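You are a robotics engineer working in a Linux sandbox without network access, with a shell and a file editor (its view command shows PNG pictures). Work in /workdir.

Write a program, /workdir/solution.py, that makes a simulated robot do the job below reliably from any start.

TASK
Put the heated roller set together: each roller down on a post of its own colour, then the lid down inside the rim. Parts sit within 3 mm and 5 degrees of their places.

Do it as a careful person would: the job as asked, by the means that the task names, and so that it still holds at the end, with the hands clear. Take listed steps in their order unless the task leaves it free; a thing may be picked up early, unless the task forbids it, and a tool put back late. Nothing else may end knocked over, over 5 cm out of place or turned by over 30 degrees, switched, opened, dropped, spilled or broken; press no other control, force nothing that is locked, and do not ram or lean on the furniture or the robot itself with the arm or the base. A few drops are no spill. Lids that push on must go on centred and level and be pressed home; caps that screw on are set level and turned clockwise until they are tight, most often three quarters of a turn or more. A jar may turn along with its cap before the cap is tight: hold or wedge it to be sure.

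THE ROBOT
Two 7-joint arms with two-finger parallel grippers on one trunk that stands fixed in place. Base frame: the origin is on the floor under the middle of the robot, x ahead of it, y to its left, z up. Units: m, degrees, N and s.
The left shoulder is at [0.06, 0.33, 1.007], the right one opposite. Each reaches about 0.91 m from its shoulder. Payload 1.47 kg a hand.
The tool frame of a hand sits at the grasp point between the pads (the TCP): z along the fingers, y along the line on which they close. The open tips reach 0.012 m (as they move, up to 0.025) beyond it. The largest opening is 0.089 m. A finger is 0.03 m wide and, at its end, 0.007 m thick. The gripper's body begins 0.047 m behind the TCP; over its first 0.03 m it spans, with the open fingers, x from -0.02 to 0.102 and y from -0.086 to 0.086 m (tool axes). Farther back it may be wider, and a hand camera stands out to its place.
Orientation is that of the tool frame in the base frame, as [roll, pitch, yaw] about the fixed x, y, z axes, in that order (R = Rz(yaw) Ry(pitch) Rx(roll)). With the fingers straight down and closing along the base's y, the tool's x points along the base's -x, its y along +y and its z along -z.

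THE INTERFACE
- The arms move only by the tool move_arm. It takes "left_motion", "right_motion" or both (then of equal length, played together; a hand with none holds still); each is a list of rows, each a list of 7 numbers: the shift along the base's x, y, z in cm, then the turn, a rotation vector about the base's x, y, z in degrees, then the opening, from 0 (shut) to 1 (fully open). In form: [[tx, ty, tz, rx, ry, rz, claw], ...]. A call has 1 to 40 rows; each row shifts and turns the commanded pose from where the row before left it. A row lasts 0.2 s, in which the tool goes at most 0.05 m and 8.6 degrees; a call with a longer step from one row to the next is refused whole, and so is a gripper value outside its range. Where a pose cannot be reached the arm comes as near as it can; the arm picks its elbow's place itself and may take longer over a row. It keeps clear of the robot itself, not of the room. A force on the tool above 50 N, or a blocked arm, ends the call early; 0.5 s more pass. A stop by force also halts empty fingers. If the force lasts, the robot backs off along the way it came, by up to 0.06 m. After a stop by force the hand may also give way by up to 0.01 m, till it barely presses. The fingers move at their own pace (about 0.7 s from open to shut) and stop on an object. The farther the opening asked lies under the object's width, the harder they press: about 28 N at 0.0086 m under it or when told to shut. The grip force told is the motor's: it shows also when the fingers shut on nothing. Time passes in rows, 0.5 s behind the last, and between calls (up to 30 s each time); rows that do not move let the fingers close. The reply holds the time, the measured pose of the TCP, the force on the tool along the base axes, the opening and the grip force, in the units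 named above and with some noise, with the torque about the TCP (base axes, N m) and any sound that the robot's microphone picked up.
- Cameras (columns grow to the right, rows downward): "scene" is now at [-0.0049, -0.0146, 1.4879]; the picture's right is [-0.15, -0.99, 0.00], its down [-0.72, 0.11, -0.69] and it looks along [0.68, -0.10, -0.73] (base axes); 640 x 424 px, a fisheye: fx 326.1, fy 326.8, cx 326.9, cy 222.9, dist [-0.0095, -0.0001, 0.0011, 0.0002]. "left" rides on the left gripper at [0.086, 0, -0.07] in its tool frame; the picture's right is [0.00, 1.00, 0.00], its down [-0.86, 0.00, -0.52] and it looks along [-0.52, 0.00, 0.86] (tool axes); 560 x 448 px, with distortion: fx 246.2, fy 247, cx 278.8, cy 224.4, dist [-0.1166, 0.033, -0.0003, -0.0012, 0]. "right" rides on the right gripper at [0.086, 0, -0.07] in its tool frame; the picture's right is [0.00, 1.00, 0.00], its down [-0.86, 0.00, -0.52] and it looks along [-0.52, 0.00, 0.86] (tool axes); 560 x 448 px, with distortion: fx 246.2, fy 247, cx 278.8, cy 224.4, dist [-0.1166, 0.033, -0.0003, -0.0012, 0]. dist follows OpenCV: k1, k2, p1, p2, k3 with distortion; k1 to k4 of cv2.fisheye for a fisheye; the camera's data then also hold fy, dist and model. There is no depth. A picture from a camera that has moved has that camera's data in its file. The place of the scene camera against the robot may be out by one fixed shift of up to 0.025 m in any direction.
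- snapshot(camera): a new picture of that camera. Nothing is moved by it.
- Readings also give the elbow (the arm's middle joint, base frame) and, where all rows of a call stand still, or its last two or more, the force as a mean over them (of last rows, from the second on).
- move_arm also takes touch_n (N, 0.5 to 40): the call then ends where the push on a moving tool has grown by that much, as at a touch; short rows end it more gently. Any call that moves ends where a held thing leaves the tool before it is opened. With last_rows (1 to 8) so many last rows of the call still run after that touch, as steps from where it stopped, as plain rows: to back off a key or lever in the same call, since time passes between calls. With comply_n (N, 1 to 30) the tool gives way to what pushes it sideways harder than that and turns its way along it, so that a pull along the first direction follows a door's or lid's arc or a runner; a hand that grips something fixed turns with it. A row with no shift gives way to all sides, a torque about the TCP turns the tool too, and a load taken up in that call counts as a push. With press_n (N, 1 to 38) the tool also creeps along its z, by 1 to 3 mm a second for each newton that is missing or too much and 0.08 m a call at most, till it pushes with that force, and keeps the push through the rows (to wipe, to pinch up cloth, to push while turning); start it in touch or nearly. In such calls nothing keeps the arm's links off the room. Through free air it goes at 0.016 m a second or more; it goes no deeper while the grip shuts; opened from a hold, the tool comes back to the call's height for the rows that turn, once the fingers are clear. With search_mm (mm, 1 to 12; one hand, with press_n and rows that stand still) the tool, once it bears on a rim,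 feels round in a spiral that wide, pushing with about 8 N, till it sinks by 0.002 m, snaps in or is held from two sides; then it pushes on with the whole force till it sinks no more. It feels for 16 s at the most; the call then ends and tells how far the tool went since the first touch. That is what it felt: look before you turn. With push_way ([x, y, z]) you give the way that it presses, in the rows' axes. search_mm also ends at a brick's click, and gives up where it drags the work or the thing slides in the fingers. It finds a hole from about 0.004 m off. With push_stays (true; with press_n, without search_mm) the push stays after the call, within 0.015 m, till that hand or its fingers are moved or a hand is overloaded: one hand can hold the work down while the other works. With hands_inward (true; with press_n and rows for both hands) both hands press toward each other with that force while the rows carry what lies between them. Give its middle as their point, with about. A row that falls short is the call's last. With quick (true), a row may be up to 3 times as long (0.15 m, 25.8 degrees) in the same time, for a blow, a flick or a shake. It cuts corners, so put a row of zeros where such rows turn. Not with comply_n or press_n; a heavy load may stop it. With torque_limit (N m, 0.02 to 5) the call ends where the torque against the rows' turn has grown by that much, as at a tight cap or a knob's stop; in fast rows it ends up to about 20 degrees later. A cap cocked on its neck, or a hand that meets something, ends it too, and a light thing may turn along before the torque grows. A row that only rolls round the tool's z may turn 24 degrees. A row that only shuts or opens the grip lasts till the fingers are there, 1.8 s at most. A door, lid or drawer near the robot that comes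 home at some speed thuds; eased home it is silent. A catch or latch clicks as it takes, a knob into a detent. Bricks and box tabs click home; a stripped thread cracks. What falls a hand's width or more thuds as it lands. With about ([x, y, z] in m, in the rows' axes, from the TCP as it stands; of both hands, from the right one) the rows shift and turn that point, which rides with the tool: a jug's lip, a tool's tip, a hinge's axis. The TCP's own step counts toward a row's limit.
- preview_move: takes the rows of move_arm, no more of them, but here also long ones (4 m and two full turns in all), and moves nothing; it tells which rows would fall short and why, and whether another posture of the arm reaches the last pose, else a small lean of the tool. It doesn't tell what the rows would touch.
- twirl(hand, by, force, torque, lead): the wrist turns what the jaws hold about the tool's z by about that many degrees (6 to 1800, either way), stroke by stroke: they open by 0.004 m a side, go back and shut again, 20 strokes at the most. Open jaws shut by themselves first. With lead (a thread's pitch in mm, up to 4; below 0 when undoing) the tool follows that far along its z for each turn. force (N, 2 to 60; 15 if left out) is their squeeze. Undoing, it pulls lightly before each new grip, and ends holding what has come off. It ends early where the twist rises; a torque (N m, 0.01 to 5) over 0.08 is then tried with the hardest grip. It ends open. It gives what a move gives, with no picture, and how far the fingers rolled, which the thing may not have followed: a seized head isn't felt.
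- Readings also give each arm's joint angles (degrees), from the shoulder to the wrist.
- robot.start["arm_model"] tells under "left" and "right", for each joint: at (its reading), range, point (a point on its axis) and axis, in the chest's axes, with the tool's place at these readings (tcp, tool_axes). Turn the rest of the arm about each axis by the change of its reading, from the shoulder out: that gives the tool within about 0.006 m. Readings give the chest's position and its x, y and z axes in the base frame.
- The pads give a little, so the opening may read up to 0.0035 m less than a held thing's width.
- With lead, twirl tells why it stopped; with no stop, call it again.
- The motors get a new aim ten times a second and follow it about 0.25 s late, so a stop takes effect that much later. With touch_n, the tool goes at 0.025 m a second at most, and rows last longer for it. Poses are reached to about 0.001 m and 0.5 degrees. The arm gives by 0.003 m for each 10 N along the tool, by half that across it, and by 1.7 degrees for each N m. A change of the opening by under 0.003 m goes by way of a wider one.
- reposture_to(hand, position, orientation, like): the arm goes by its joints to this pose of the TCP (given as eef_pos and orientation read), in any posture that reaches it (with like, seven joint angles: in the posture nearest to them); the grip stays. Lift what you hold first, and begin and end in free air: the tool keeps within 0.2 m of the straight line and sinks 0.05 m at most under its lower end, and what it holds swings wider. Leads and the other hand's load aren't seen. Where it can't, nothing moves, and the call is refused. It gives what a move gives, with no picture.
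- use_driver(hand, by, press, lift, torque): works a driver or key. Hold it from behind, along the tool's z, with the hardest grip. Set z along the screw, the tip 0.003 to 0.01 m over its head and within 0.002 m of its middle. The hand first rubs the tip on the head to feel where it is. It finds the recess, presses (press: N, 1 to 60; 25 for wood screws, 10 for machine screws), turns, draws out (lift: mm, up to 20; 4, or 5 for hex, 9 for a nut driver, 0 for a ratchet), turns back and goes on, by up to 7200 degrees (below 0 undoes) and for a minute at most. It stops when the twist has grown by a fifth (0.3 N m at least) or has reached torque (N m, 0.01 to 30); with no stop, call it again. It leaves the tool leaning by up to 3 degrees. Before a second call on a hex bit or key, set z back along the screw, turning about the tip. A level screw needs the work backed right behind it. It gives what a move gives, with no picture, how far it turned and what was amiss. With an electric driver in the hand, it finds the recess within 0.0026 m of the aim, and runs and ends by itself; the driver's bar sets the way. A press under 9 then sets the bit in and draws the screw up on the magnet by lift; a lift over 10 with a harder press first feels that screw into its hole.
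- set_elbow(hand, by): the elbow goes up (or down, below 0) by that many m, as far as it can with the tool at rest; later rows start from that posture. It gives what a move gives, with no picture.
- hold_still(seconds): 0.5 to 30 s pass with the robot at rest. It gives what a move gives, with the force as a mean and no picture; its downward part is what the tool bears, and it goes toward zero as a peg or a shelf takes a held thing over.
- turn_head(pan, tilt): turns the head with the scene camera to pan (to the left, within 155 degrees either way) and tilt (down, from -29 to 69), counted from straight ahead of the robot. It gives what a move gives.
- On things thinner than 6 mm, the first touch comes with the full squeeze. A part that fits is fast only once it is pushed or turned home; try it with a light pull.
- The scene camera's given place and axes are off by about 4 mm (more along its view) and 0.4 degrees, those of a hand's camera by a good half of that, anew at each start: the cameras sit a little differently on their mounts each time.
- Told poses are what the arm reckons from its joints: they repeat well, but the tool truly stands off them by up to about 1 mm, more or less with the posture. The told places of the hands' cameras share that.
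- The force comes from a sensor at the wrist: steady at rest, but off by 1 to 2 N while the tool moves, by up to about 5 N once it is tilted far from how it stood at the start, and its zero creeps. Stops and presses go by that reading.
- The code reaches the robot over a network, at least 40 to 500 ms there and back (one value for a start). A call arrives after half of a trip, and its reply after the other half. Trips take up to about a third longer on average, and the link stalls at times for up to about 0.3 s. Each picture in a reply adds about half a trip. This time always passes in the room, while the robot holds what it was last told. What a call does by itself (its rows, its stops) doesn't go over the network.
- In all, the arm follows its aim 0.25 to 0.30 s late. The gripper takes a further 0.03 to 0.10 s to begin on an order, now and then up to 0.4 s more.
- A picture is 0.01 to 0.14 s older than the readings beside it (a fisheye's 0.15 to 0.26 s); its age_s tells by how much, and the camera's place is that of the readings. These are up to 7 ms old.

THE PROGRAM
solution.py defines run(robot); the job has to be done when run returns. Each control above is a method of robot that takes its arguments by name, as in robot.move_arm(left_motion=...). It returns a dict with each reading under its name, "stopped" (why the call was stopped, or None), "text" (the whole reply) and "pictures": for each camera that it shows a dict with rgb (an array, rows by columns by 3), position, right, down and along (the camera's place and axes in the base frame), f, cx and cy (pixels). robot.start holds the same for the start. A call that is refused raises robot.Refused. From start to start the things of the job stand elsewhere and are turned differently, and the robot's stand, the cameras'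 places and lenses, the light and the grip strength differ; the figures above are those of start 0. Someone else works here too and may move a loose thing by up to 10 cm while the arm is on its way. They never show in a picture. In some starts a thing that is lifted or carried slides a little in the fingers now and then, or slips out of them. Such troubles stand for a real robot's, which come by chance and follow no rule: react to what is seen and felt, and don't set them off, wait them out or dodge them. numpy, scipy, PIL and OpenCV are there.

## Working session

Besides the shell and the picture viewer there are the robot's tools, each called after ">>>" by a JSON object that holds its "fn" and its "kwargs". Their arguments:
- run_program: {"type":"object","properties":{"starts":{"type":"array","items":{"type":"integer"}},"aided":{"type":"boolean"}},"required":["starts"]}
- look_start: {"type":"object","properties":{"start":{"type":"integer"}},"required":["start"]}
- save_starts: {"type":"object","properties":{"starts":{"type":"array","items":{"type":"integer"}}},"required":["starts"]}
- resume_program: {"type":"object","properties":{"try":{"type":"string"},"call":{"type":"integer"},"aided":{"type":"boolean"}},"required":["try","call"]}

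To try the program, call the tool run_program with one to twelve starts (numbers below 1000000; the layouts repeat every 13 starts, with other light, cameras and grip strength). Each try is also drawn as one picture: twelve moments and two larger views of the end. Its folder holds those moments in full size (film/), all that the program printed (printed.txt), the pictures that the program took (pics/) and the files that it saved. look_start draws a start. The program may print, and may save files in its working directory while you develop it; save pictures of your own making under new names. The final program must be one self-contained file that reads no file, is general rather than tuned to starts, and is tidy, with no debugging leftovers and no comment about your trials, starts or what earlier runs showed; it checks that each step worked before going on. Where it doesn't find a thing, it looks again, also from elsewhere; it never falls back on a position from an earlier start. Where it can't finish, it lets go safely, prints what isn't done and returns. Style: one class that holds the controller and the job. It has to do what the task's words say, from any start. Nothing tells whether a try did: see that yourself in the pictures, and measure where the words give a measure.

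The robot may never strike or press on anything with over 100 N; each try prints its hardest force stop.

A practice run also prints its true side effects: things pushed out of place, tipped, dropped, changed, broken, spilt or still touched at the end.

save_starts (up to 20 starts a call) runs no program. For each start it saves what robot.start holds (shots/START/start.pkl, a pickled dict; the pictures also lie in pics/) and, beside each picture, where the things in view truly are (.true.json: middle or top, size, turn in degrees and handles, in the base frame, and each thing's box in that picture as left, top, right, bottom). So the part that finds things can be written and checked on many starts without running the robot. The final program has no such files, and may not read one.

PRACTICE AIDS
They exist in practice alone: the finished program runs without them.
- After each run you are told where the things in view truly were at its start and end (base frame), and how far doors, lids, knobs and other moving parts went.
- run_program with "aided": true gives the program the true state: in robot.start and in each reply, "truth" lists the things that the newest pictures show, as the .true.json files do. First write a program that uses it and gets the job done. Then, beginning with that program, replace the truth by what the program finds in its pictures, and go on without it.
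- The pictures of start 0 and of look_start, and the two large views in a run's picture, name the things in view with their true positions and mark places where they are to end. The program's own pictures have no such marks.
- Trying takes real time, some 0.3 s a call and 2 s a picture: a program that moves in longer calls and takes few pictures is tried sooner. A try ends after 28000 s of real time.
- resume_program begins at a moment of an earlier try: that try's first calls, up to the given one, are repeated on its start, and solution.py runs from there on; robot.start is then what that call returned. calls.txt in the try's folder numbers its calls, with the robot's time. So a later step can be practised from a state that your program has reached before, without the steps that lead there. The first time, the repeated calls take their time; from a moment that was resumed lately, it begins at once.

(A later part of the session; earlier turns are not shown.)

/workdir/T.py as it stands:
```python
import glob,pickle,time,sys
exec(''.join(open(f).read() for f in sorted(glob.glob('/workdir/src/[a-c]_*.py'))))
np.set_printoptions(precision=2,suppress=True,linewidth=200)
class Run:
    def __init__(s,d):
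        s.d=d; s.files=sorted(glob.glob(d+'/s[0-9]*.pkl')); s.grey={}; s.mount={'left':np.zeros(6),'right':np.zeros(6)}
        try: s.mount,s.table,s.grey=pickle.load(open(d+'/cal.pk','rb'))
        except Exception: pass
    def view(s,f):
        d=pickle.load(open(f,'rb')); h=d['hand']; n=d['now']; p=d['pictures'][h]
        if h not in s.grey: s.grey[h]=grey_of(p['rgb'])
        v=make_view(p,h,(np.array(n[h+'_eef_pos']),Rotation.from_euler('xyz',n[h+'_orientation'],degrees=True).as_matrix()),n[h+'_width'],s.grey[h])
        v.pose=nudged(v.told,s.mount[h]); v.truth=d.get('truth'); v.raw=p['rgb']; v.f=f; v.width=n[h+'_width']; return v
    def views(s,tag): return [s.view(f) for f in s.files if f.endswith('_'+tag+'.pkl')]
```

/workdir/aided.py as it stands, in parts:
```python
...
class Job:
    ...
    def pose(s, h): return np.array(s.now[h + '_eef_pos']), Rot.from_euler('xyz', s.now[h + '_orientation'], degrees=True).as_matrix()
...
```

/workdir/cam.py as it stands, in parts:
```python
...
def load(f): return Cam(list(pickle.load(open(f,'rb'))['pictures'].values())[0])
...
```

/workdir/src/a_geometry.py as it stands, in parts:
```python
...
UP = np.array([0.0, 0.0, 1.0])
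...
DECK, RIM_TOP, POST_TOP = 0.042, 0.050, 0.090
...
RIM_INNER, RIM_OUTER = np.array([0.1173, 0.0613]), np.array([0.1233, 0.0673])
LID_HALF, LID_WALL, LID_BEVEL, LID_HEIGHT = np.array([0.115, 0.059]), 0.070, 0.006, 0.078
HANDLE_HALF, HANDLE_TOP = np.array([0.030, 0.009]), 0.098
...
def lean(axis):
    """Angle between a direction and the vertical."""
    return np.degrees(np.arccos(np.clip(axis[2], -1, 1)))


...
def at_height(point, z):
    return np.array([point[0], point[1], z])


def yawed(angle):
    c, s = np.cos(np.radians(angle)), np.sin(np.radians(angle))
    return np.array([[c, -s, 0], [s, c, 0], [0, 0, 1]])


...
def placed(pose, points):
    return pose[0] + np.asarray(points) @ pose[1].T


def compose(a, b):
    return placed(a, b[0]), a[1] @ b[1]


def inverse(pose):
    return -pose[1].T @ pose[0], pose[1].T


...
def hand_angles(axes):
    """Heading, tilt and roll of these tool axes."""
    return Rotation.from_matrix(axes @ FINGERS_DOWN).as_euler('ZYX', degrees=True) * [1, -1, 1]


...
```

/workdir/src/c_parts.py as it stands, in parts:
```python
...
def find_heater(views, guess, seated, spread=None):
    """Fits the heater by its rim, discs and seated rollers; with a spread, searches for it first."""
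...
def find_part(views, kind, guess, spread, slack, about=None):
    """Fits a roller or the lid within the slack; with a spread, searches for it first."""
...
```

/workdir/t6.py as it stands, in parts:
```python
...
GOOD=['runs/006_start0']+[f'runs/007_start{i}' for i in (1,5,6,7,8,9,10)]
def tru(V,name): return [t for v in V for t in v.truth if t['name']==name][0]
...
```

```bash
cd /workdir && sed -i 's/= np.array(\[0.115, 0.059\]), 0.070, 0.006, 0.078/= np.array([0.1144, 0.0584]), 0.072, 0.006, 0.078/' src/a_geometry.py && cat > t9.py <<'E'
from t6 import *
def eul(R): return Rotation.from_matrix(R).as_euler('xyz',degrees=True)
for d in GOOD:
    r=Run(d); print(d)
    V=r.views('lid2'); t=tru(V,'heater lid'); P=(at_height(t['centre'],r.table),yawed(t['yaw']))
    if P[1][:,0]@V[0].tool[1][:,0]<0: P=(P[0],P[1]@yawed(180))
    P=find_part(V+r.views('lid'),'lid',P,None,(.004,.004,.002,.1,.1,2)).pose
    g=r.views('lidgrip')[0]; held=compose(inverse(g.tool),P)
    th=tru(r.views('survey'),'roller heater'); H0=(at_height(th['centre'],r.table)+yawed(th['yaw'])@[0,0.0015,0],yawed(th['yaw']))
    for tag in ('lidgrip','lidheld','lidover','lidlow'):
        v=r.views(tag)[0]; G=compose(v.tool,held); f=find_part([v],'lid',G,None,(.004,.003,.004,1,3,1.5),v.tool); e=compose(inverse(G),f.pose)
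        t=tru([v],'heater lid'); print(f'  {tag:8s} n{f.count} {f.share:.2f}',e[0]*1e3,eul(e[1]),'doubt',f.doubt*[1e3,1e3,1e3,1,1,1],'vs truth',(placed(f.pose,[0,0,.049])-t['centre'])*1e3,t['tilt'],f'lean {lean(f.pose[1][:,2]):.1f}')
    v=r.views('lidon')[0]; H=max((find_heater([v],(H0[0],H0[1]@yawed(a)),set(range(8))) for a in (0,180)),key=lambda f:f.count).pose
    G=compose(H,(DECK*UP,np.eye(3))); f=find_part([v],'lid',G,None,(.004,.004,.005,3,2,1.5)); e=compose(inverse(G),f.pose); t=tru([v],'heater lid')
    print(f'  lidon    n{f.count} {f.share:.2f}',e[0]*1e3,eul(e[1]),'doubt',f.doubt*[1e3,1e3,1e3,1,1,1],'truth',(np.array(t['centre'])-H0[0])@H0[1]*1e3,t['tilt'],t['yaw']-th['yaw'])
E
python t9.py
```

```text
runs/006_start0
  lidgrip  n47 1.00 [ 0.04 -1.65  0.08] [0.04 0.08 0.01] doubt [0.33 0.44 0.34 0.68 0.35 0.19] vs truth [ 0.16 -1.53 -0.63] 0 lean 0.1
  lidheld  n47 1.00 [ 0.08 -1.59  0.11] [ 0.01  0.08 -0.01] doubt [0.3  0.41 0.31 0.63 0.33 0.17] vs truth [-0.23 -0.88 -0.6 ] 0 lean 0.2
  lidover  n48 1.00 [ 3.04 -0.69  0.95] [-0.02 -0.04 -0.02] doubt [0.31 0.41 0.33 0.62 0.34 0.17] vs truth [-0.25 -1.81 -0.86] 0 lean 0.2
  lidlow   n48 1.00 [ 2.21 -1.01  0.27] [ 0.07 -0.13  0.02] doubt [0.29 0.41 0.32 0.64 0.32 0.17] vs truth [-0.33 -1.34 -0.84] 0 lean 0.2
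  lidon    n50 1.00 [ 0.79 -1.06  0.78] [-0.14 -0.11 -0.06] doubt [0.3  0.99 0.46 1.02 0.41 0.25] truth [ 0.21 -0.52 91.77] 0 0.0
runs/007_start1
  lidgrip  n48 1.00 [ 0.31  1.18 -0.32] [-0.01 -0.1   0.37] doubt [0.27 0.4  0.3  0.61 0.3  0.16] vs truth [ 1.03 -1.7   0.16] 0 lean 0.1
  lidheld  n48 1.00 [ 0.2   0.96 -0.25] [ 0.03 -0.03  0.52] doubt [0.29 0.43 0.3  0.65 0.32 0.18] vs truth [ 0.84 -1.43 -0.17] 0 lean 0.1
  lidover  n47 1.00 [-1.89  1.06 -0.04] [-0.03 -0.15  0.41] doubt [0.29 0.42 0.3  0.63 0.33 0.17] vs truth [ 1.07 -2.3  -0.16] 0 lean 0.2
  lidlow   n46 1.00 [-1.93  0.89 -0.38] [-0.07  0.02  0.48] doubt [0.32 0.45 0.33 0.68 0.35 0.2 ] vs truth [ 1.38 -1.19  0.11] 0 lean 0.1
  lidon    n48 0.98 [-4.84 -0.19  4.58] [0.02 1.85 0.5 ] doubt [0.28 0.94 0.44 0.99 0.36 0.24] truth [-2.73  0.85 95.37] 2 0.0
runs/007_start5
  lidgrip  n48 1.00 [-0.11 -1.52  0.27] [-0.11  0.09 -0.05] doubt [0.31 0.42 0.3  0.66 0.32 0.18] vs truth [ 0.6  -0.04 -0.11] 0 lean 0.1
  lidheld  n48 1.00 [-0.46 -1.15 -0.03] [0.04 0.18 0.03] doubt [0.29 0.42 0.3  0.66 0.29 0.19] vs truth [0.15 0.84 0.29] 0 lean 0.2
  lidover  n48 1.00 [-1.17 -1.17 -0.29] [-0.08  0.11 -0.01] doubt [0.28 0.38 0.3  0.58 0.3  0.15] vs truth [-0.13  0.58 -0.87] 0 lean 0.3
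  lidlow   n48 1.00 [-0.89 -0.52 -0.03] [-0.01  0.07  0.06] doubt [0.28 0.39 0.3  0.59 0.3  0.16] vs truth [-0.33  0.75 -0.4 ] 0 lean 0.3
  lidon    n50 1.00 [ 0.38 -0.94 -0.25] [-0.09  0.27 -0.  ] doubt [0.35 1.25 0.44 1.31 0.41 0.23] truth [ 0.86  0.56 90.87] 0 180.0
runs/007_start6
  lidgrip  n48 1.00 [-0.45  0.07 -0.26] [-0.09 -0.03  0.03] doubt [0.26 0.4  0.28 0.6  0.28 0.16] vs truth [-1.12  0.03  0.19] 0 lean 0.1
  lidheld  n47 0.98 [-0.54  0.12 -0.23] [-0.04 -0.04  0.1 ] doubt [0.27 0.41 0.3  0.6  0.29 0.16] vs truth [-1.54 -0.57  0.22] 0 lean 0.1
  lidover  n46 1.00 [-2.08  0.25 -0.12] [-0.1   0.07  0.17] doubt [0.28 0.41 0.3  0.59 0.31 0.16] vs truth [-1.36 -1.29  0.63] 0 lean 0.2
  lidlow   n46 1.00 [-2.17  0.35 -0.07] [-0.01  0.06  0.2 ] doubt [0.28 0.41 0.29 0.6  0.31 0.16] vs truth [-1.85 -0.34  0.77] 0 lean 0.1
  lidon    n48 1.00 [-0.28 -0.8   0.24] [ 0.    0.27 -0.07] doubt [0.31 0.99 0.43 1.07 0.39 0.23] truth [ 0.73 -0.29 90.17] 0 0.0
runs/007_start7
  lidgrip  n46 1.00 [-0.26 -1.53 -0.27] [-0.1  -0.04  0.13] doubt [0.27 0.41 0.28 0.59 0.3  0.16] vs truth [0.17 0.85 1.24] 0 lean 0.1
  lidheld  n46 1.00 [-0.31 -1.42 -0.01] [-0.19 -0.06  0.17] doubt [0.28 0.43 0.29 0.62 0.32 0.17] vs truth [0.18 1.49 1.3 ] 0 lean 0.2
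  lidover  n47 1.00 [ 0.21 -1.54 -0.06] [-0.23  0.06  0.13] doubt [0.27 0.4  0.27 0.59 0.3  0.16] vs truth [0.44 1.29 1.75] 0 lean 0.5
  lidlow   n47 1.00 [ 0.35 -1.86 -0.2 ] [-0.16 -0.01  0.24] doubt [0.26 0.4  0.28 0.59 0.29 0.16] vs truth [-0.08  0.42  1.1 ] 0 lean 0.4
  lidon    n49 1.00 [-0.59 -3.8   4.46] [-2.68  0.27 -0.92] doubt [0.32 1.24 0.43 1.32 0.39 0.23] truth [-0.   -1.5  93.37] 4 -181.0
runs/007_start8
  lidgrip  n45 1.00 [-0.16 -0.54  0.15] [ 0.02  0.27 -0.29] doubt [0.31 0.46 0.39 0.65 0.35 0.18] vs truth [-0.77  1.47  0.61] 0 lean 0.3
  lidheld  n46 1.00 [-0.04 -0.72 -0.3 ] [ 0.04  0.01 -0.28] doubt [0.3  0.46 0.36 0.67 0.34 0.19] vs truth [-0.53  2.07  0.27] 0 lean 0.1
  lidover  n46 1.00 [ 1.37 -0.12  0.23] [ 0.01  0.01 -0.35] doubt [0.28 0.42 0.32 0.61 0.32 0.17] vs truth [-0.38  0.64  0.2 ] 0 lean 0.1
  lidlow   n46 1.00 [ 1.28 -0.09  0.26] [-0.   -0.03 -0.37] doubt [0.31 0.48 0.33 0.72 0.33 0.21] vs truth [-0.41  0.85  0.32] 0 lean 0.1
  lidon    n49 1.00 [ 0.69 -0.23 -0.26] [-0.17  0.07 -0.37] doubt [0.35 1.2  0.46 1.28 0.44 0.26] truth [ 1.36  1.36 89.9 ] 0 0.0
runs/007_start9
  lidgrip  n43 0.93 [0.19 0.75 0.3 ] [ 0.36 -0.22 -0.02] doubt [0.39 0.5  0.44 0.68 0.44 0.19] vs truth [-1.64  0.2  -0.14] 0 lean 0.4
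  lidheld  n41 0.87 [0.81 0.62 0.7 ] [ 0.13 -0.47 -0.04] doubt [0.39 0.49 0.39 0.72 0.43 0.21] vs truth [-1.38  0.88  0.17] 0 lean 0.4
  lidover  n46 1.00 [-0.46 -0.12  0.33] [ 0.12  0.06 -0.16] doubt [0.36 0.47 0.35 0.7  0.39 0.21] vs truth [-0.89  1.17 -0.2 ] 0 lean 0.3
  lidlow   n46 0.98 [-0.4   0.32  0.66] [ 0.06  0.07 -0.18] doubt [0.35 0.46 0.36 0.68 0.37 0.2 ] vs truth [-1.5   0.45 -0.26] 0 lean 0.3
  lidon    n47 0.96 [ 0.13  0.36 -0.56] [-0.76 -0.05  0.13] doubt [0.4  1.21 0.63 1.3  0.54 0.3 ] truth [-0.16  1.5  90.34] 0 0.0
runs/007_start10
  lidgrip  n48 1.00 [-0.21 -0.07  0.49] [-0.11 -0.07 -0.15] doubt [0.3  0.42 0.32 0.61 0.33 0.16] vs truth [-0.99 -1.77 -0.93] 0 lean 0.1
  lidheld  n48 1.00 [ 0.28 -0.06  0.39] [ 0.06 -0.28 -0.1 ] doubt [0.31 0.46 0.39 0.62 0.36 0.16] vs truth [-1.63 -1.87 -1.33] 0 lean 0.3
  lidover  n48 1.00 [-1.92  0.07  0.43] [-0.11 -0.05 -0.14] doubt [0.29 0.41 0.3  0.61 0.32 0.16] vs truth [-0.76 -1.84 -1.39] 0 lean 0.1
  lidlow   n47 0.98 [-1.72 -0.01  0.69] [-0.04  0.   -0.13] doubt [0.3  0.45 0.34 0.66 0.33 0.18] vs truth [-1.72 -1.97 -1.13] 0 lean 0.1
  lidon    n48 1.00 [ 0.18 -5.19  4.08] [-1.   -0.67 -0.49] doubt [0.38 1.35 0.56 1.51 0.44 0.29] truth [ 0.14 -3.5  97.14] 4 0.0
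```

```bash
cd /workdir && cat > t10.py <<'E'
from t6 import *
for d in ['runs/006_start0','runs/007_start6']:
    r=Run(d); print(d)
    for f in r.files[4:14]+r.files[-8:]:
        v=r.view(f); e=compose(inverse(v.tool),v.told); dd=pickle.load(open(f,'rb'))
        print(f[-18:],e[0]*1e3,Rotation.from_matrix(e[1]).as_euler('xyz',degrees=True),dd['pictures'][dd['hand']].get('age_s'),dd.get('time'),dd['now']['time'])
print([k for k in dd if k!='now'], dd['pictures'][dd['hand']].keys())
E
python t10.py; sed -n 1,12p runs/007_start6/printed.txt; tail -12 runs/007_start6/printed.txt | cut -c1-260; for i in 2 3 4 11 12; do sed -n 1,2p runs/007_start$i/printed.txt | cut -c1-220; done
```

```text
runs/006_start0
t0/s005_survey.pkl [ 85.37   1.01 -70.4 ] [-31.22  -0.02  89.97] 0.024 None 29.5
t0/s006_survey.pkl [ 84.15   0.47 -71.14] [-31.13  -0.09  90.04] 0.052 None 33.0
t0/s007_survey.pkl [ 86.1    1.47 -70.2 ] [-31.22  -0.    89.96] 0.053 None 37.1
t0/s008_survey.pkl [ 84.96   1.54 -71.05] [-31.17  -0.01  90.01] 0.053 None 40.0
rt0/s009_hover.pkl [ 85.33   1.49 -70.44] [-31.21  -0.1   90.01] 0.05 None 45.4
art0/s010_held.pkl [ 85.04   1.11 -70.68] [-31.21  -0.03  89.94] 0.044 None 50.9
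art0/s011_over.pkl [ 85.02   0.95 -70.68] [-31.2   -0.03  90.04] 0.033 None 53.0
rt0/s012_after.pkl [ 84.49   1.05 -70.35] [-31.19  -0.11  90.04] 0.027 None 61.3
rt0/s013_hover.pkl [ 86.6    0.23 -69.8 ] [-31.26  -0.03  89.96] 0.048 None 70.2
art0/s014_held.pkl [ 86.75   0.25 -70.18] [-31.2    0.01  89.95] 0.052 None 75.7
art0/s049_full.pkl [ 86.94   0.62 -70.  ] [-31.19   0.04  89.89] 0.025 None 273.0
tart0/s050_lid.pkl [ 85.15   1.33 -70.49] [-31.18  -0.08  89.98] 0.055 None 277.0
art0/s051_lid2.pkl [ 84.86   1.35 -70.25] [-31.2   -0.11  89.97] 0.052 None 278.5
0/s052_lidgrip.pkl [ 85.02   1.31 -70.61] [-31.19  -0.05  89.93] 0.037 None 282.1
0/s053_lidheld.pkl [ 85.05   1.39 -70.62] [-31.19  -0.07  89.98] 0.055 None 284.6
0/s054_lidover.pkl [ 88.21   0.13 -70.71] [-31.15   0.05  89.97] 0.035 None 288.5
t0/s055_lidlow.pkl [ 87.13   0.56 -70.48] [-31.15   0.02  89.96] 0.034 None 292.1
rt0/s056_lidon.pkl [ 87.1    0.32 -69.77] [-31.19   0.13  89.93] 0.038 None 297.6
runs/007_start6
t6/s005_survey.pkl [ 84.95   1.12 -71.14] [-31.09   0.08  89.99] 0.02 None 29.8
t6/s006_survey.pkl [ 84.55  -0.55 -70.84] [-31.23  -0.07  90.09] 0.025 None 33.1
t6/s007_survey.pkl [ 85.65   1.33 -70.63] [-31.15   0.08  89.94] 0.044 None 37.2
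t6/s008_survey.pkl [ 84.96   1.53 -71.52] [-31.18   0.15  90.04] 0.021 None 40.1
rt6/s009_hover.pkl [ 84.41   0.39 -71.33] [-31.21   0.01  89.98] 0.043 None 47.0
art6/s010_held.pkl [ 84.77   0.41 -70.72] [-31.21   0.    89.96] 0.036 None 52.5
art6/s011_over.pkl [ 84.7    0.4  -71.15] [-31.21  -0.03  89.94] 0.048 None 54.7
rt6/s012_after.pkl [ 84.83   0.75 -71.11] [-31.19   0.07  90.03] 0.053 None 62.7
rt6/s013_hover.pkl [ 84.54   0.52 -70.81] [-31.23  -0.02  89.99] 0.028 None 66.6
art6/s014_held.pkl [ 84.59   0.47 -71.11] [-31.21   0.02  90.  ] 0.031 None 72.2
art6/s041_full.pkl [ 84.86   0.83 -69.71] [-31.34   0.09  89.93] 0.027 None 228.9
tart6/s042_lid.pkl [ 86.38   1.14 -69.93] [-31.14   0.08  89.95] 0.033 None 231.6
art6/s043_lid2.pkl [ 86.54   1.25 -70.51] [-31.11   0.11  89.96] 0.026 None 233.1
6/s044_lidgrip.pkl [ 86.19   1.29 -70.08] [-31.12   0.09  90.02] 0.048 None 236.7
6/s045_lidheld.pkl [ 86.16   1.16 -70.19] [-31.13   0.11  89.99] 0.02 None 239.2
6/s046_lidover.pkl [ 85.02   1.21 -70.5 ] [-31.23   0.    89.97] 0.048 None 242.6
t6/s047_lidlow.pkl [ 84.9    1.14 -70.53] [-31.23   0.02  89.97] 0.036 None 246.2
rt6/s048_lidon.pkl [ 85.02   0.78 -70.4 ] [-31.19   0.08  89.95] 0.047 None 252.2
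['stopped', 'text', 'taken', 'truth', 'pictures', 'tag', 'hand'] dict_keys(['position', 'right', 'down', 'along', 'f', 'cx', 'cy', 'fy', 'dist', 'model', 'age_s', 'rgb'])
5.9 l [0.48 0.42 1.04] 0 10 e[-0.8 -0.6  0.1] [ 0.1 -0.  -0.1] w0.0887 g0.0 F[-0.2, -0.3, -0.4] J[ 14 -19 -23 125  -7  63  -7] el1.30   
11.7 r [ 0.48 -0.42  1.04] 0 10 e[ 0.8 -1.4  0.6] [-0.1 -0.   0.1] w0.0887 g0.0 F[-0.2, -0.1, -0.2] J[ 30 -22 -37 125 -14  64  -1] el1.29   
14.0 l [0.6  0.22 1.04] 0 25 e[-0.2 -0.4  0.6] [-0.2  0.  -0.2] w0.0887 g0.1 F[-0.6, -0.4, -0.2] J[ 21  -3  -8 117  -9  42  18] el1.30   
17.1 l [0.62 0.08 1.  ] -75 25 e[-0.8 -0.4  0.6] [-0.3 -0.1 -0.1] w0.0887 g0.0 F[0.1, -0.5, 0.2] J[ 18  16  -1  96  26  56 -70] el1.27   
21.2 l [0.56 0.02 0.98] 35 15 e[-0.8 -0.6  0.9] [ 0.1 -0.2 -0.1] w0.0887 g0.2 F[-0.4, -0.3, -0.1] J[ 51  19 -17  93 -10  64  74] el1.27   
24.1 l [ 0.68 -0.02  0.96] -25 45 e[-1.2  0.6  1.1] [0.2 0.  0.3] w0.0887 g0.1 F[-0.8, -1.1, 0.1] J[ 30  26  -2 105 -19   5  22] el1.25   
28.0 l [0.48 0.42 1.  ] 0 10 e[-1.9 -0.2  1.4] [-0.2 -0.1 -0. ] w0.0887 g0.1 F[-0.2, -0.3, 0.0] J[  1 -17 -13 131  -2  56 -11] el1.30   
29.8 r [ 0.6  -0.45  1.04] 0 25 e[ 0.6 -1.3  0.8] [-0.1  0.1 -0. ] w0.0887 g0.1 F[0.0, -0.1, -0.3] J[ 34  -4 -47 116   4  42 -16] el1.30   
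33.1 r [ 0.6  -0.12  1.02] 80 25 e[ 0.3 -1.2  0.6] [ 0.2 -0.2  0.1] w0.0887 g0.1 F[-0.6, -0.5, 0.0] J[ 48  15 -39  98  36  66 -84] el1.28   
37.2 r [ 0.58 -0.1   0.98] -30 15 e[ 1.1 -1.2  0.4] [ 0.  -0.1 -0.1] w0.0887 g0.0 F[0.5, 0.2, -0.2] J[ 76  19 -54 102   4  57  53] el1.27   
40.1 r [ 0.7  -0.12  0.96] 20 45 e[ 1.7 -0.9  0.1] [-0.2  0.2  0.2] w0.0887 g0.1 F[-0.1, 0.2, 0.1] J[ 26  20  -6 113  26   2 -24] el1.27   
8 rollers
234.8 r [ 0.676 -0.468  0.849] -72 15 e[ 0.8  0.6 -1. ] [ 0.  -0.1  0.2] w0.0496 g0.1 F[0.1, 0.2, 0.0] J[ 26  42 -44  93  20  48  52] el1.20   
236.7 r [ 0.676 -0.468  0.849] -72 15 e[ 0.7  0.6 -0.8] [ 0.  -0.1  0.2] w0.018 g28.0 F[0.2, -0.1, -0.3] J[ 26  42 -44  93  20  48  52] el1.20   
239.2 r [ 0.676 -0.468  0.964] -72 15 e[ 0.3 -0.1 -0.8] [ 0.  -0.1  0.2] w0.018 g28.1 F[-0.1, 0.0, -2.0] J[ 27  35 -48  84  14  63  53] el1.23   
242.6 r [ 0.69  -0.188  0.964] -14 15 e[ 0.2 -0.4 -0.5] [ 0.  -0.   0.4] w0.018 g27.8 F[-0.1, -0.2, -1.7] J[ 40  28 -32  89  10  54  22] el1.24   
   lid {'name': 'heater lid', 'centre': [0.69, -0.188, 0.904], 'size': [0.23, 0.118, 0.098], 'yaw': -14.0, 'tilt': 0, 'foot_top_z': [0.855, 0.953]} [ 0.6906 -0.1879  0.9635]
246.2 r [ 0.69  -0.188  0.903] -14 15 e[-0.2 -0.5 -0.4] [ 0.  -0.   0.4] w0.018 g27.6 F[-0.3, 0.2, -1.9] J[ 41  32 -32  94  13  45  20] el1.23   
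248.6 r [ 0.69  -0.188  0.885] -14 15 e[0.4 0.5 5.1] [ 0.1 -0.2 -0. ] w0.018 g27.9 F[0.7, 0.3, -0.1] J[ 40  33 -31  95  13  44  21] el1.23 stopped in row 7 (right hand): the force on the tool changed by as muc  BAD
250.7 r [ 0.691 -0.187  0.89 ] -14 15 e[0.1 0.  0. ] [0. 0. 0.] w0.0397 g0.0 F[-0.1, -0.1, -0.1] J[ 40  33 -31  95  13  44  21] el1.23   
252.2 r [ 0.69  -0.188  0.964] -14 15 e[-0.8 -1.2  0.1] [ 0.1 -0.   0.4] w0.0397 g0.1 F[-0.1, 0.2, -0.4] J[ 41  28 -33  89  10  54  21] el1.25   
{'name': 'heater lid', 'centre': [0.691, -0.188, 0.831], 'size': [0.23, 0.118, 0.098], 'yaw': -14.0, 'tilt': 0, 'foot_top_z': [0.782, 0.88]} {'name': 'roller heater', 'centre': [0.69, -0.189, 0.785], 'size': [0.25, 0.143, 0.09], 'yaw': -14.0, 'tilt': 0, 'foot_
255.1 r [ 0.48 -0.42  1.  ] 0 10 e[-0.4 -1.5 -0.6] [-0.1  0.3  0.3] w0.0397 g0.1 F[-0.4, -0.1, -0.5] J[ 34 -22 -42 130 -16  58   0] el1.29   
                                                                                                                                                                                                                                                                    
4.5 l [0.48 0.42 1.04] 0 10 e[-17.1 136.4  -1. ] [   4.6    4.4 -101. ] w0.0889 g0.1 F[0.4, 0.4, 0.1] J[  11   96 -143   97   89  147  175] el1.02   BAD
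10.3 r [ 0.48 -0.42  1.04] 0 10 e[1.4 0.5 1.2] [-0.   0.   0.1] w0.0889 g0.1 F[0.1, -0.3, -0.2] J[ 28 -22 -36 125 -12  64  -2] el1.29   
3.2 l [0.48 0.42 1.04] 0 10 e[-32.5  47.2  15.3] [   4.9    4.2 -100.6] w0.0887 g0.0 F[0.1, 0.2, 0.2] J[-160  -98   31  104   82  153  175] el1.01   BAD
6.4 r [ 0.48 -0.42  1.04] 0 10 e[-17.1 -20.3 -13.8] [ -5.6   4.2 106.5] w0.0887 g0.1 F[-0.4, -0.1, 0.3] J[-154 -103   33  108   85  152  175] el0.98   BAD
3.9 l [0.48 0.42 1.04] 0 10 e[ -9.2 132.5  11.2] [   5.1    4.  -103.5] w0.0889 g0.0 F[0.4, -0.1, -0.1] J[  14   91 -139   94   86  143  175] el1.04   BAD
9.7 r [ 0.48 -0.42  1.04] 0 10 e[-0.1 -0.6  1.1] [ 0.   0.1 -0.1] w0.0889 g0.0 F[0.1, 0.0, -0.4] J[ 30 -22 -37 125 -13  64  -1] el1.29   
3.3 l [0.48 0.42 1.04] 0 10 e[-50.   77.1  13.9] [  4.3   4.4 -94.7] w0.0887 g0.1 F[0.6, -0.1, -0.1] J[-165  -99   30  105   81  154  175] el1.01   BAD
9.2 r [ 0.48 -0.42  1.04] 0 10 e[0.7 0.1 1.1] [ 0.1  0.3 -0.1] w0.0887 g0.0 F[-0.3, 0.6, 0.2] J[ 29 -22 -36 124 -13  64  -2] el1.29   
4.6 l [0.48 0.42 1.04] 0 10 e[-15.  137.6  13.1] [   5.     4.4 -101.6] w0.0887 g0.1 F[0.0, 0.2, 0.4] J[  12   92 -141   95   87  145  175] el1.04   BAD
10.8 r [ 0.48 -0.42  1.04] 0 10 e[ 1.1 -0.4  0.1] [-0.  -0.1 -0.1] w0.0887 g0.1 F[-0.1, 0.1, 0.0] J[ 30 -22 -37 125 -14  64  -1] el1.29   
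```

```bash
cd /workdir && cat > t10.py <<'E'
from t6 import *
for d in GOOD:
    r=Run(d); V=[r.view(f) for f in r.files]
    for h in ('right',):
        W=[v for v in V if v.hand==h]; A=np.vstack([np.c_[v.tool[1],np.eye(3)] for v in W]); y=np.concatenate([v.told[0]-v.tool[0] for v in W])
        x=np.linalg.lstsq(A,y,rcond=None)[0]; res=(y-A@x).reshape(-1,3)*1e3; print(d,x*1e3,res.std(0),np.abs(res).max())
        if d.endswith('6') or d.endswith('t0'):
            for v in W[:10]+W[-9:]: print('   ',v.f[-16:],v.tool[0],hand_angles(v.tool[1]).round(),(v.told[0]-placed(v.tool,[.086,0,-.07]))*1e3)
s=pickle.load(open('shots/6/start.pkl','rb'))
for h in SIDE:
    tool=(np.array(s[h+'_eef_pos']),Rotation.from_euler('xyz',s[h+'_orientation'],degrees=True).as_matrix()); print(placed(inverse(tool),s['pictures'][h]['position'])*1e3)
E
python t10.py
```

```text
runs/006_start0 [ 85.97  -0.01 -71.11  -0.13  -1.46  -0.69] [0.21 0.24 0.27] 1.0061657696238921
    /s005_survey.pkl [ 0.6  -0.45  1.04] [ 0. 25. -0.] [-0.73 -1.01  0.1 ]
    /s006_survey.pkl [ 0.6  -0.12  1.02] [80. 25. -0.] [ 0.08 -2.2   0.25]
    /s007_survey.pkl [ 0.58 -0.1   0.98] [-30.  15.   0.] [-0.7  -1.3   0.21]
    /s008_survey.pkl [ 0.7  -0.12  0.96] [20. 45. -0.] [-0.87 -1.95  0.01]
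    0/s009_hover.pkl [ 0.73 -0.02  0.86] [25. 25. -0.] [-0.1  -1.68  0.11]
    t0/s010_held.pkl [ 0.73 -0.02  0.92] [25. 25.  0.] [-0.59 -1.5   0.21]
    t0/s011_over.pkl [ 0.67 -0.15  0.91] [32. 25.  0.] [-0.5  -1.43  0.2 ]
    0/s012_after.pkl [ 0.67 -0.15  0.92] [32. 25.  0.] [-0.74 -1.69 -0.32]
    0/s017_hover.pkl [0.53 0.12 0.86] [44. 25. -0.] [-0.2  -1.72  0.5 ]
    t0/s018_held.pkl [0.53 0.12 0.91] [44. 25. -0.] [-0.5  -1.72  0.3 ]
    0/s048_after.pkl [ 0.7  -0.31  0.91] [ 9. 25. -0.] [-0.79 -1.14  0.33]
    t0/s049_full.pkl [ 0.72 -0.22  0.96] [-78.  15.  -0.] [-0.42 -1.01  0.24]
    rt0/s050_lid.pkl [ 0.67 -0.55  0.96] [21. 15. -0.] [-0.41 -1.58  0.25]
    t0/s051_lid2.pkl [ 0.67 -0.55  0.9 ] [21. 15. -0.] [-0.61 -1.68 -0.05]
    s052_lidgrip.pkl [ 0.67 -0.55  0.85] [21. 15. -0.] [-0.57 -1.62  0.34]
    s053_lidheld.pkl [ 0.67 -0.55  0.96] [21. 15. -0.] [-0.51 -1.68  0.35]
    s054_lidover.pkl [ 0.72 -0.22  0.96] [-78.  15.  -0.] [ 0.28 -1.94  1.25]
    /s055_lidlow.pkl [ 0.72 -0.22  0.9 ] [-78.  15.  -0.] [-0.34 -1.06  0.75]
    0/s056_lidon.pkl [ 0.72 -0.22  0.96] [-78.  15.  -0.] [-0.08 -1.16  0.05]
runs/007_start1 [ 85.8   -0.02 -70.47   0.87  -1.08  -0.12] [0.16 0.22 0.2 ] 0.6749791629499791
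runs/007_start5 [ 85.87  -0.   -70.22   0.48   0.92   0.1 ] [0.19 0.21 0.28] 0.9755358898867056
runs/007_start6 [ 85.68  -0.01 -70.41  -0.85  -0.96   0.02] [0.18 0.29 0.23] 0.9281231860716774
    /s005_survey.pkl [ 0.6  -0.45  1.04] [-0. 25. -0.] [-1.43 -1.12  0.6 ]
    /s006_survey.pkl [ 0.6  -0.12  1.02] [80. 25. -0.] [-0.83 -1.55  0.15]
    /s007_survey.pkl [ 0.58 -0.1   0.98] [-30.  15.   0.] [-1.1  -0.9   0.51]
    /s008_survey.pkl [ 0.7  -0.12  0.96] [20. 45. -0.] [-1.17 -2.05  0.35]
    6/s009_hover.pkl [0.63 0.04 0.86] [33. 25. -0.] [-1.46 -1.43  0.53]
    t6/s010_held.pkl [0.63 0.04 0.92] [33. 25. -0.] [-0.96 -1.13  0.13]
    t6/s011_over.pkl [ 0.62 -0.14  0.92] [19. 25. -0.] [-1.45 -0.92  0.5 ]
    6/s012_after.pkl [ 0.62 -0.14  0.92] [19. 25.  0.] [-1.21 -1.2   0.51]
    6/s013_hover.pkl [ 0.77 -0.04  0.86] [30. 25.  0.] [-1.18 -1.28  0.11]
    t6/s014_held.pkl [ 0.76 -0.04  0.92] [30. 25.  0.] [-1.28 -1.28  0.41]
    6/s040_after.pkl [ 0.78 -0.18  0.91] [-4. 25. -0.] [-1.18 -1.09  0.45]
    t6/s041_full.pkl [ 0.69 -0.19  0.96] [-14.  15.   0.] [-1.19 -0.56 -0.57]
    rt6/s042_lid.pkl [ 0.68 -0.47  0.96] [-72.  15.   0.] [-0.96 -0.72  0.03]
    t6/s043_lid2.pkl [ 0.68 -0.47  0.9 ] [-72.  15.   0.] [-1.07 -0.76  0.63]
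    s044_lidgrip.pkl [ 0.68 -0.47  0.85] [-72.  15.   0.] [-1.17 -0.56  0.13]
    s045_lidheld.pkl [ 0.68 -0.47  0.96] [-72.  15.   0.] [-1.07 -0.46  0.23]
    s046_lidover.pkl [ 0.69 -0.19  0.96] [-14.  15.   0.] [-1.33 -0.93  0.23]
    /s047_lidlow.pkl [ 0.69 -0.19  0.9 ] [-14.  15.   0.] [-1.43 -0.83  0.23]
    6/s048_lidon.pkl [ 0.69 -0.19  0.96] [-14.  15.   0.] [-1.2  -0.51  0.13]
runs/007_start7 [ 85.78   0.11 -70.73   0.46   1.37  -0.37] [0.15 0.16 0.2 ] 0.4889305319829866
runs/007_start8 [ 85.63  -0.03 -70.37   0.04   1.     0.08] [0.14 0.18 0.22] 0.4463492358680772
runs/007_start9 [ 85.56  -0.07 -70.11  -0.67   1.24   0.43] [0.17 0.26 0.32] 1.0094539857427032
runs/007_start10 [ 85.71   0.04 -70.55  -0.36  -1.    -0.13] [0.19 0.21 0.22] 0.6551231697540238
[ 85.3  -0.4 -70.7]
[ 86.8  -1.  -70.4]
```

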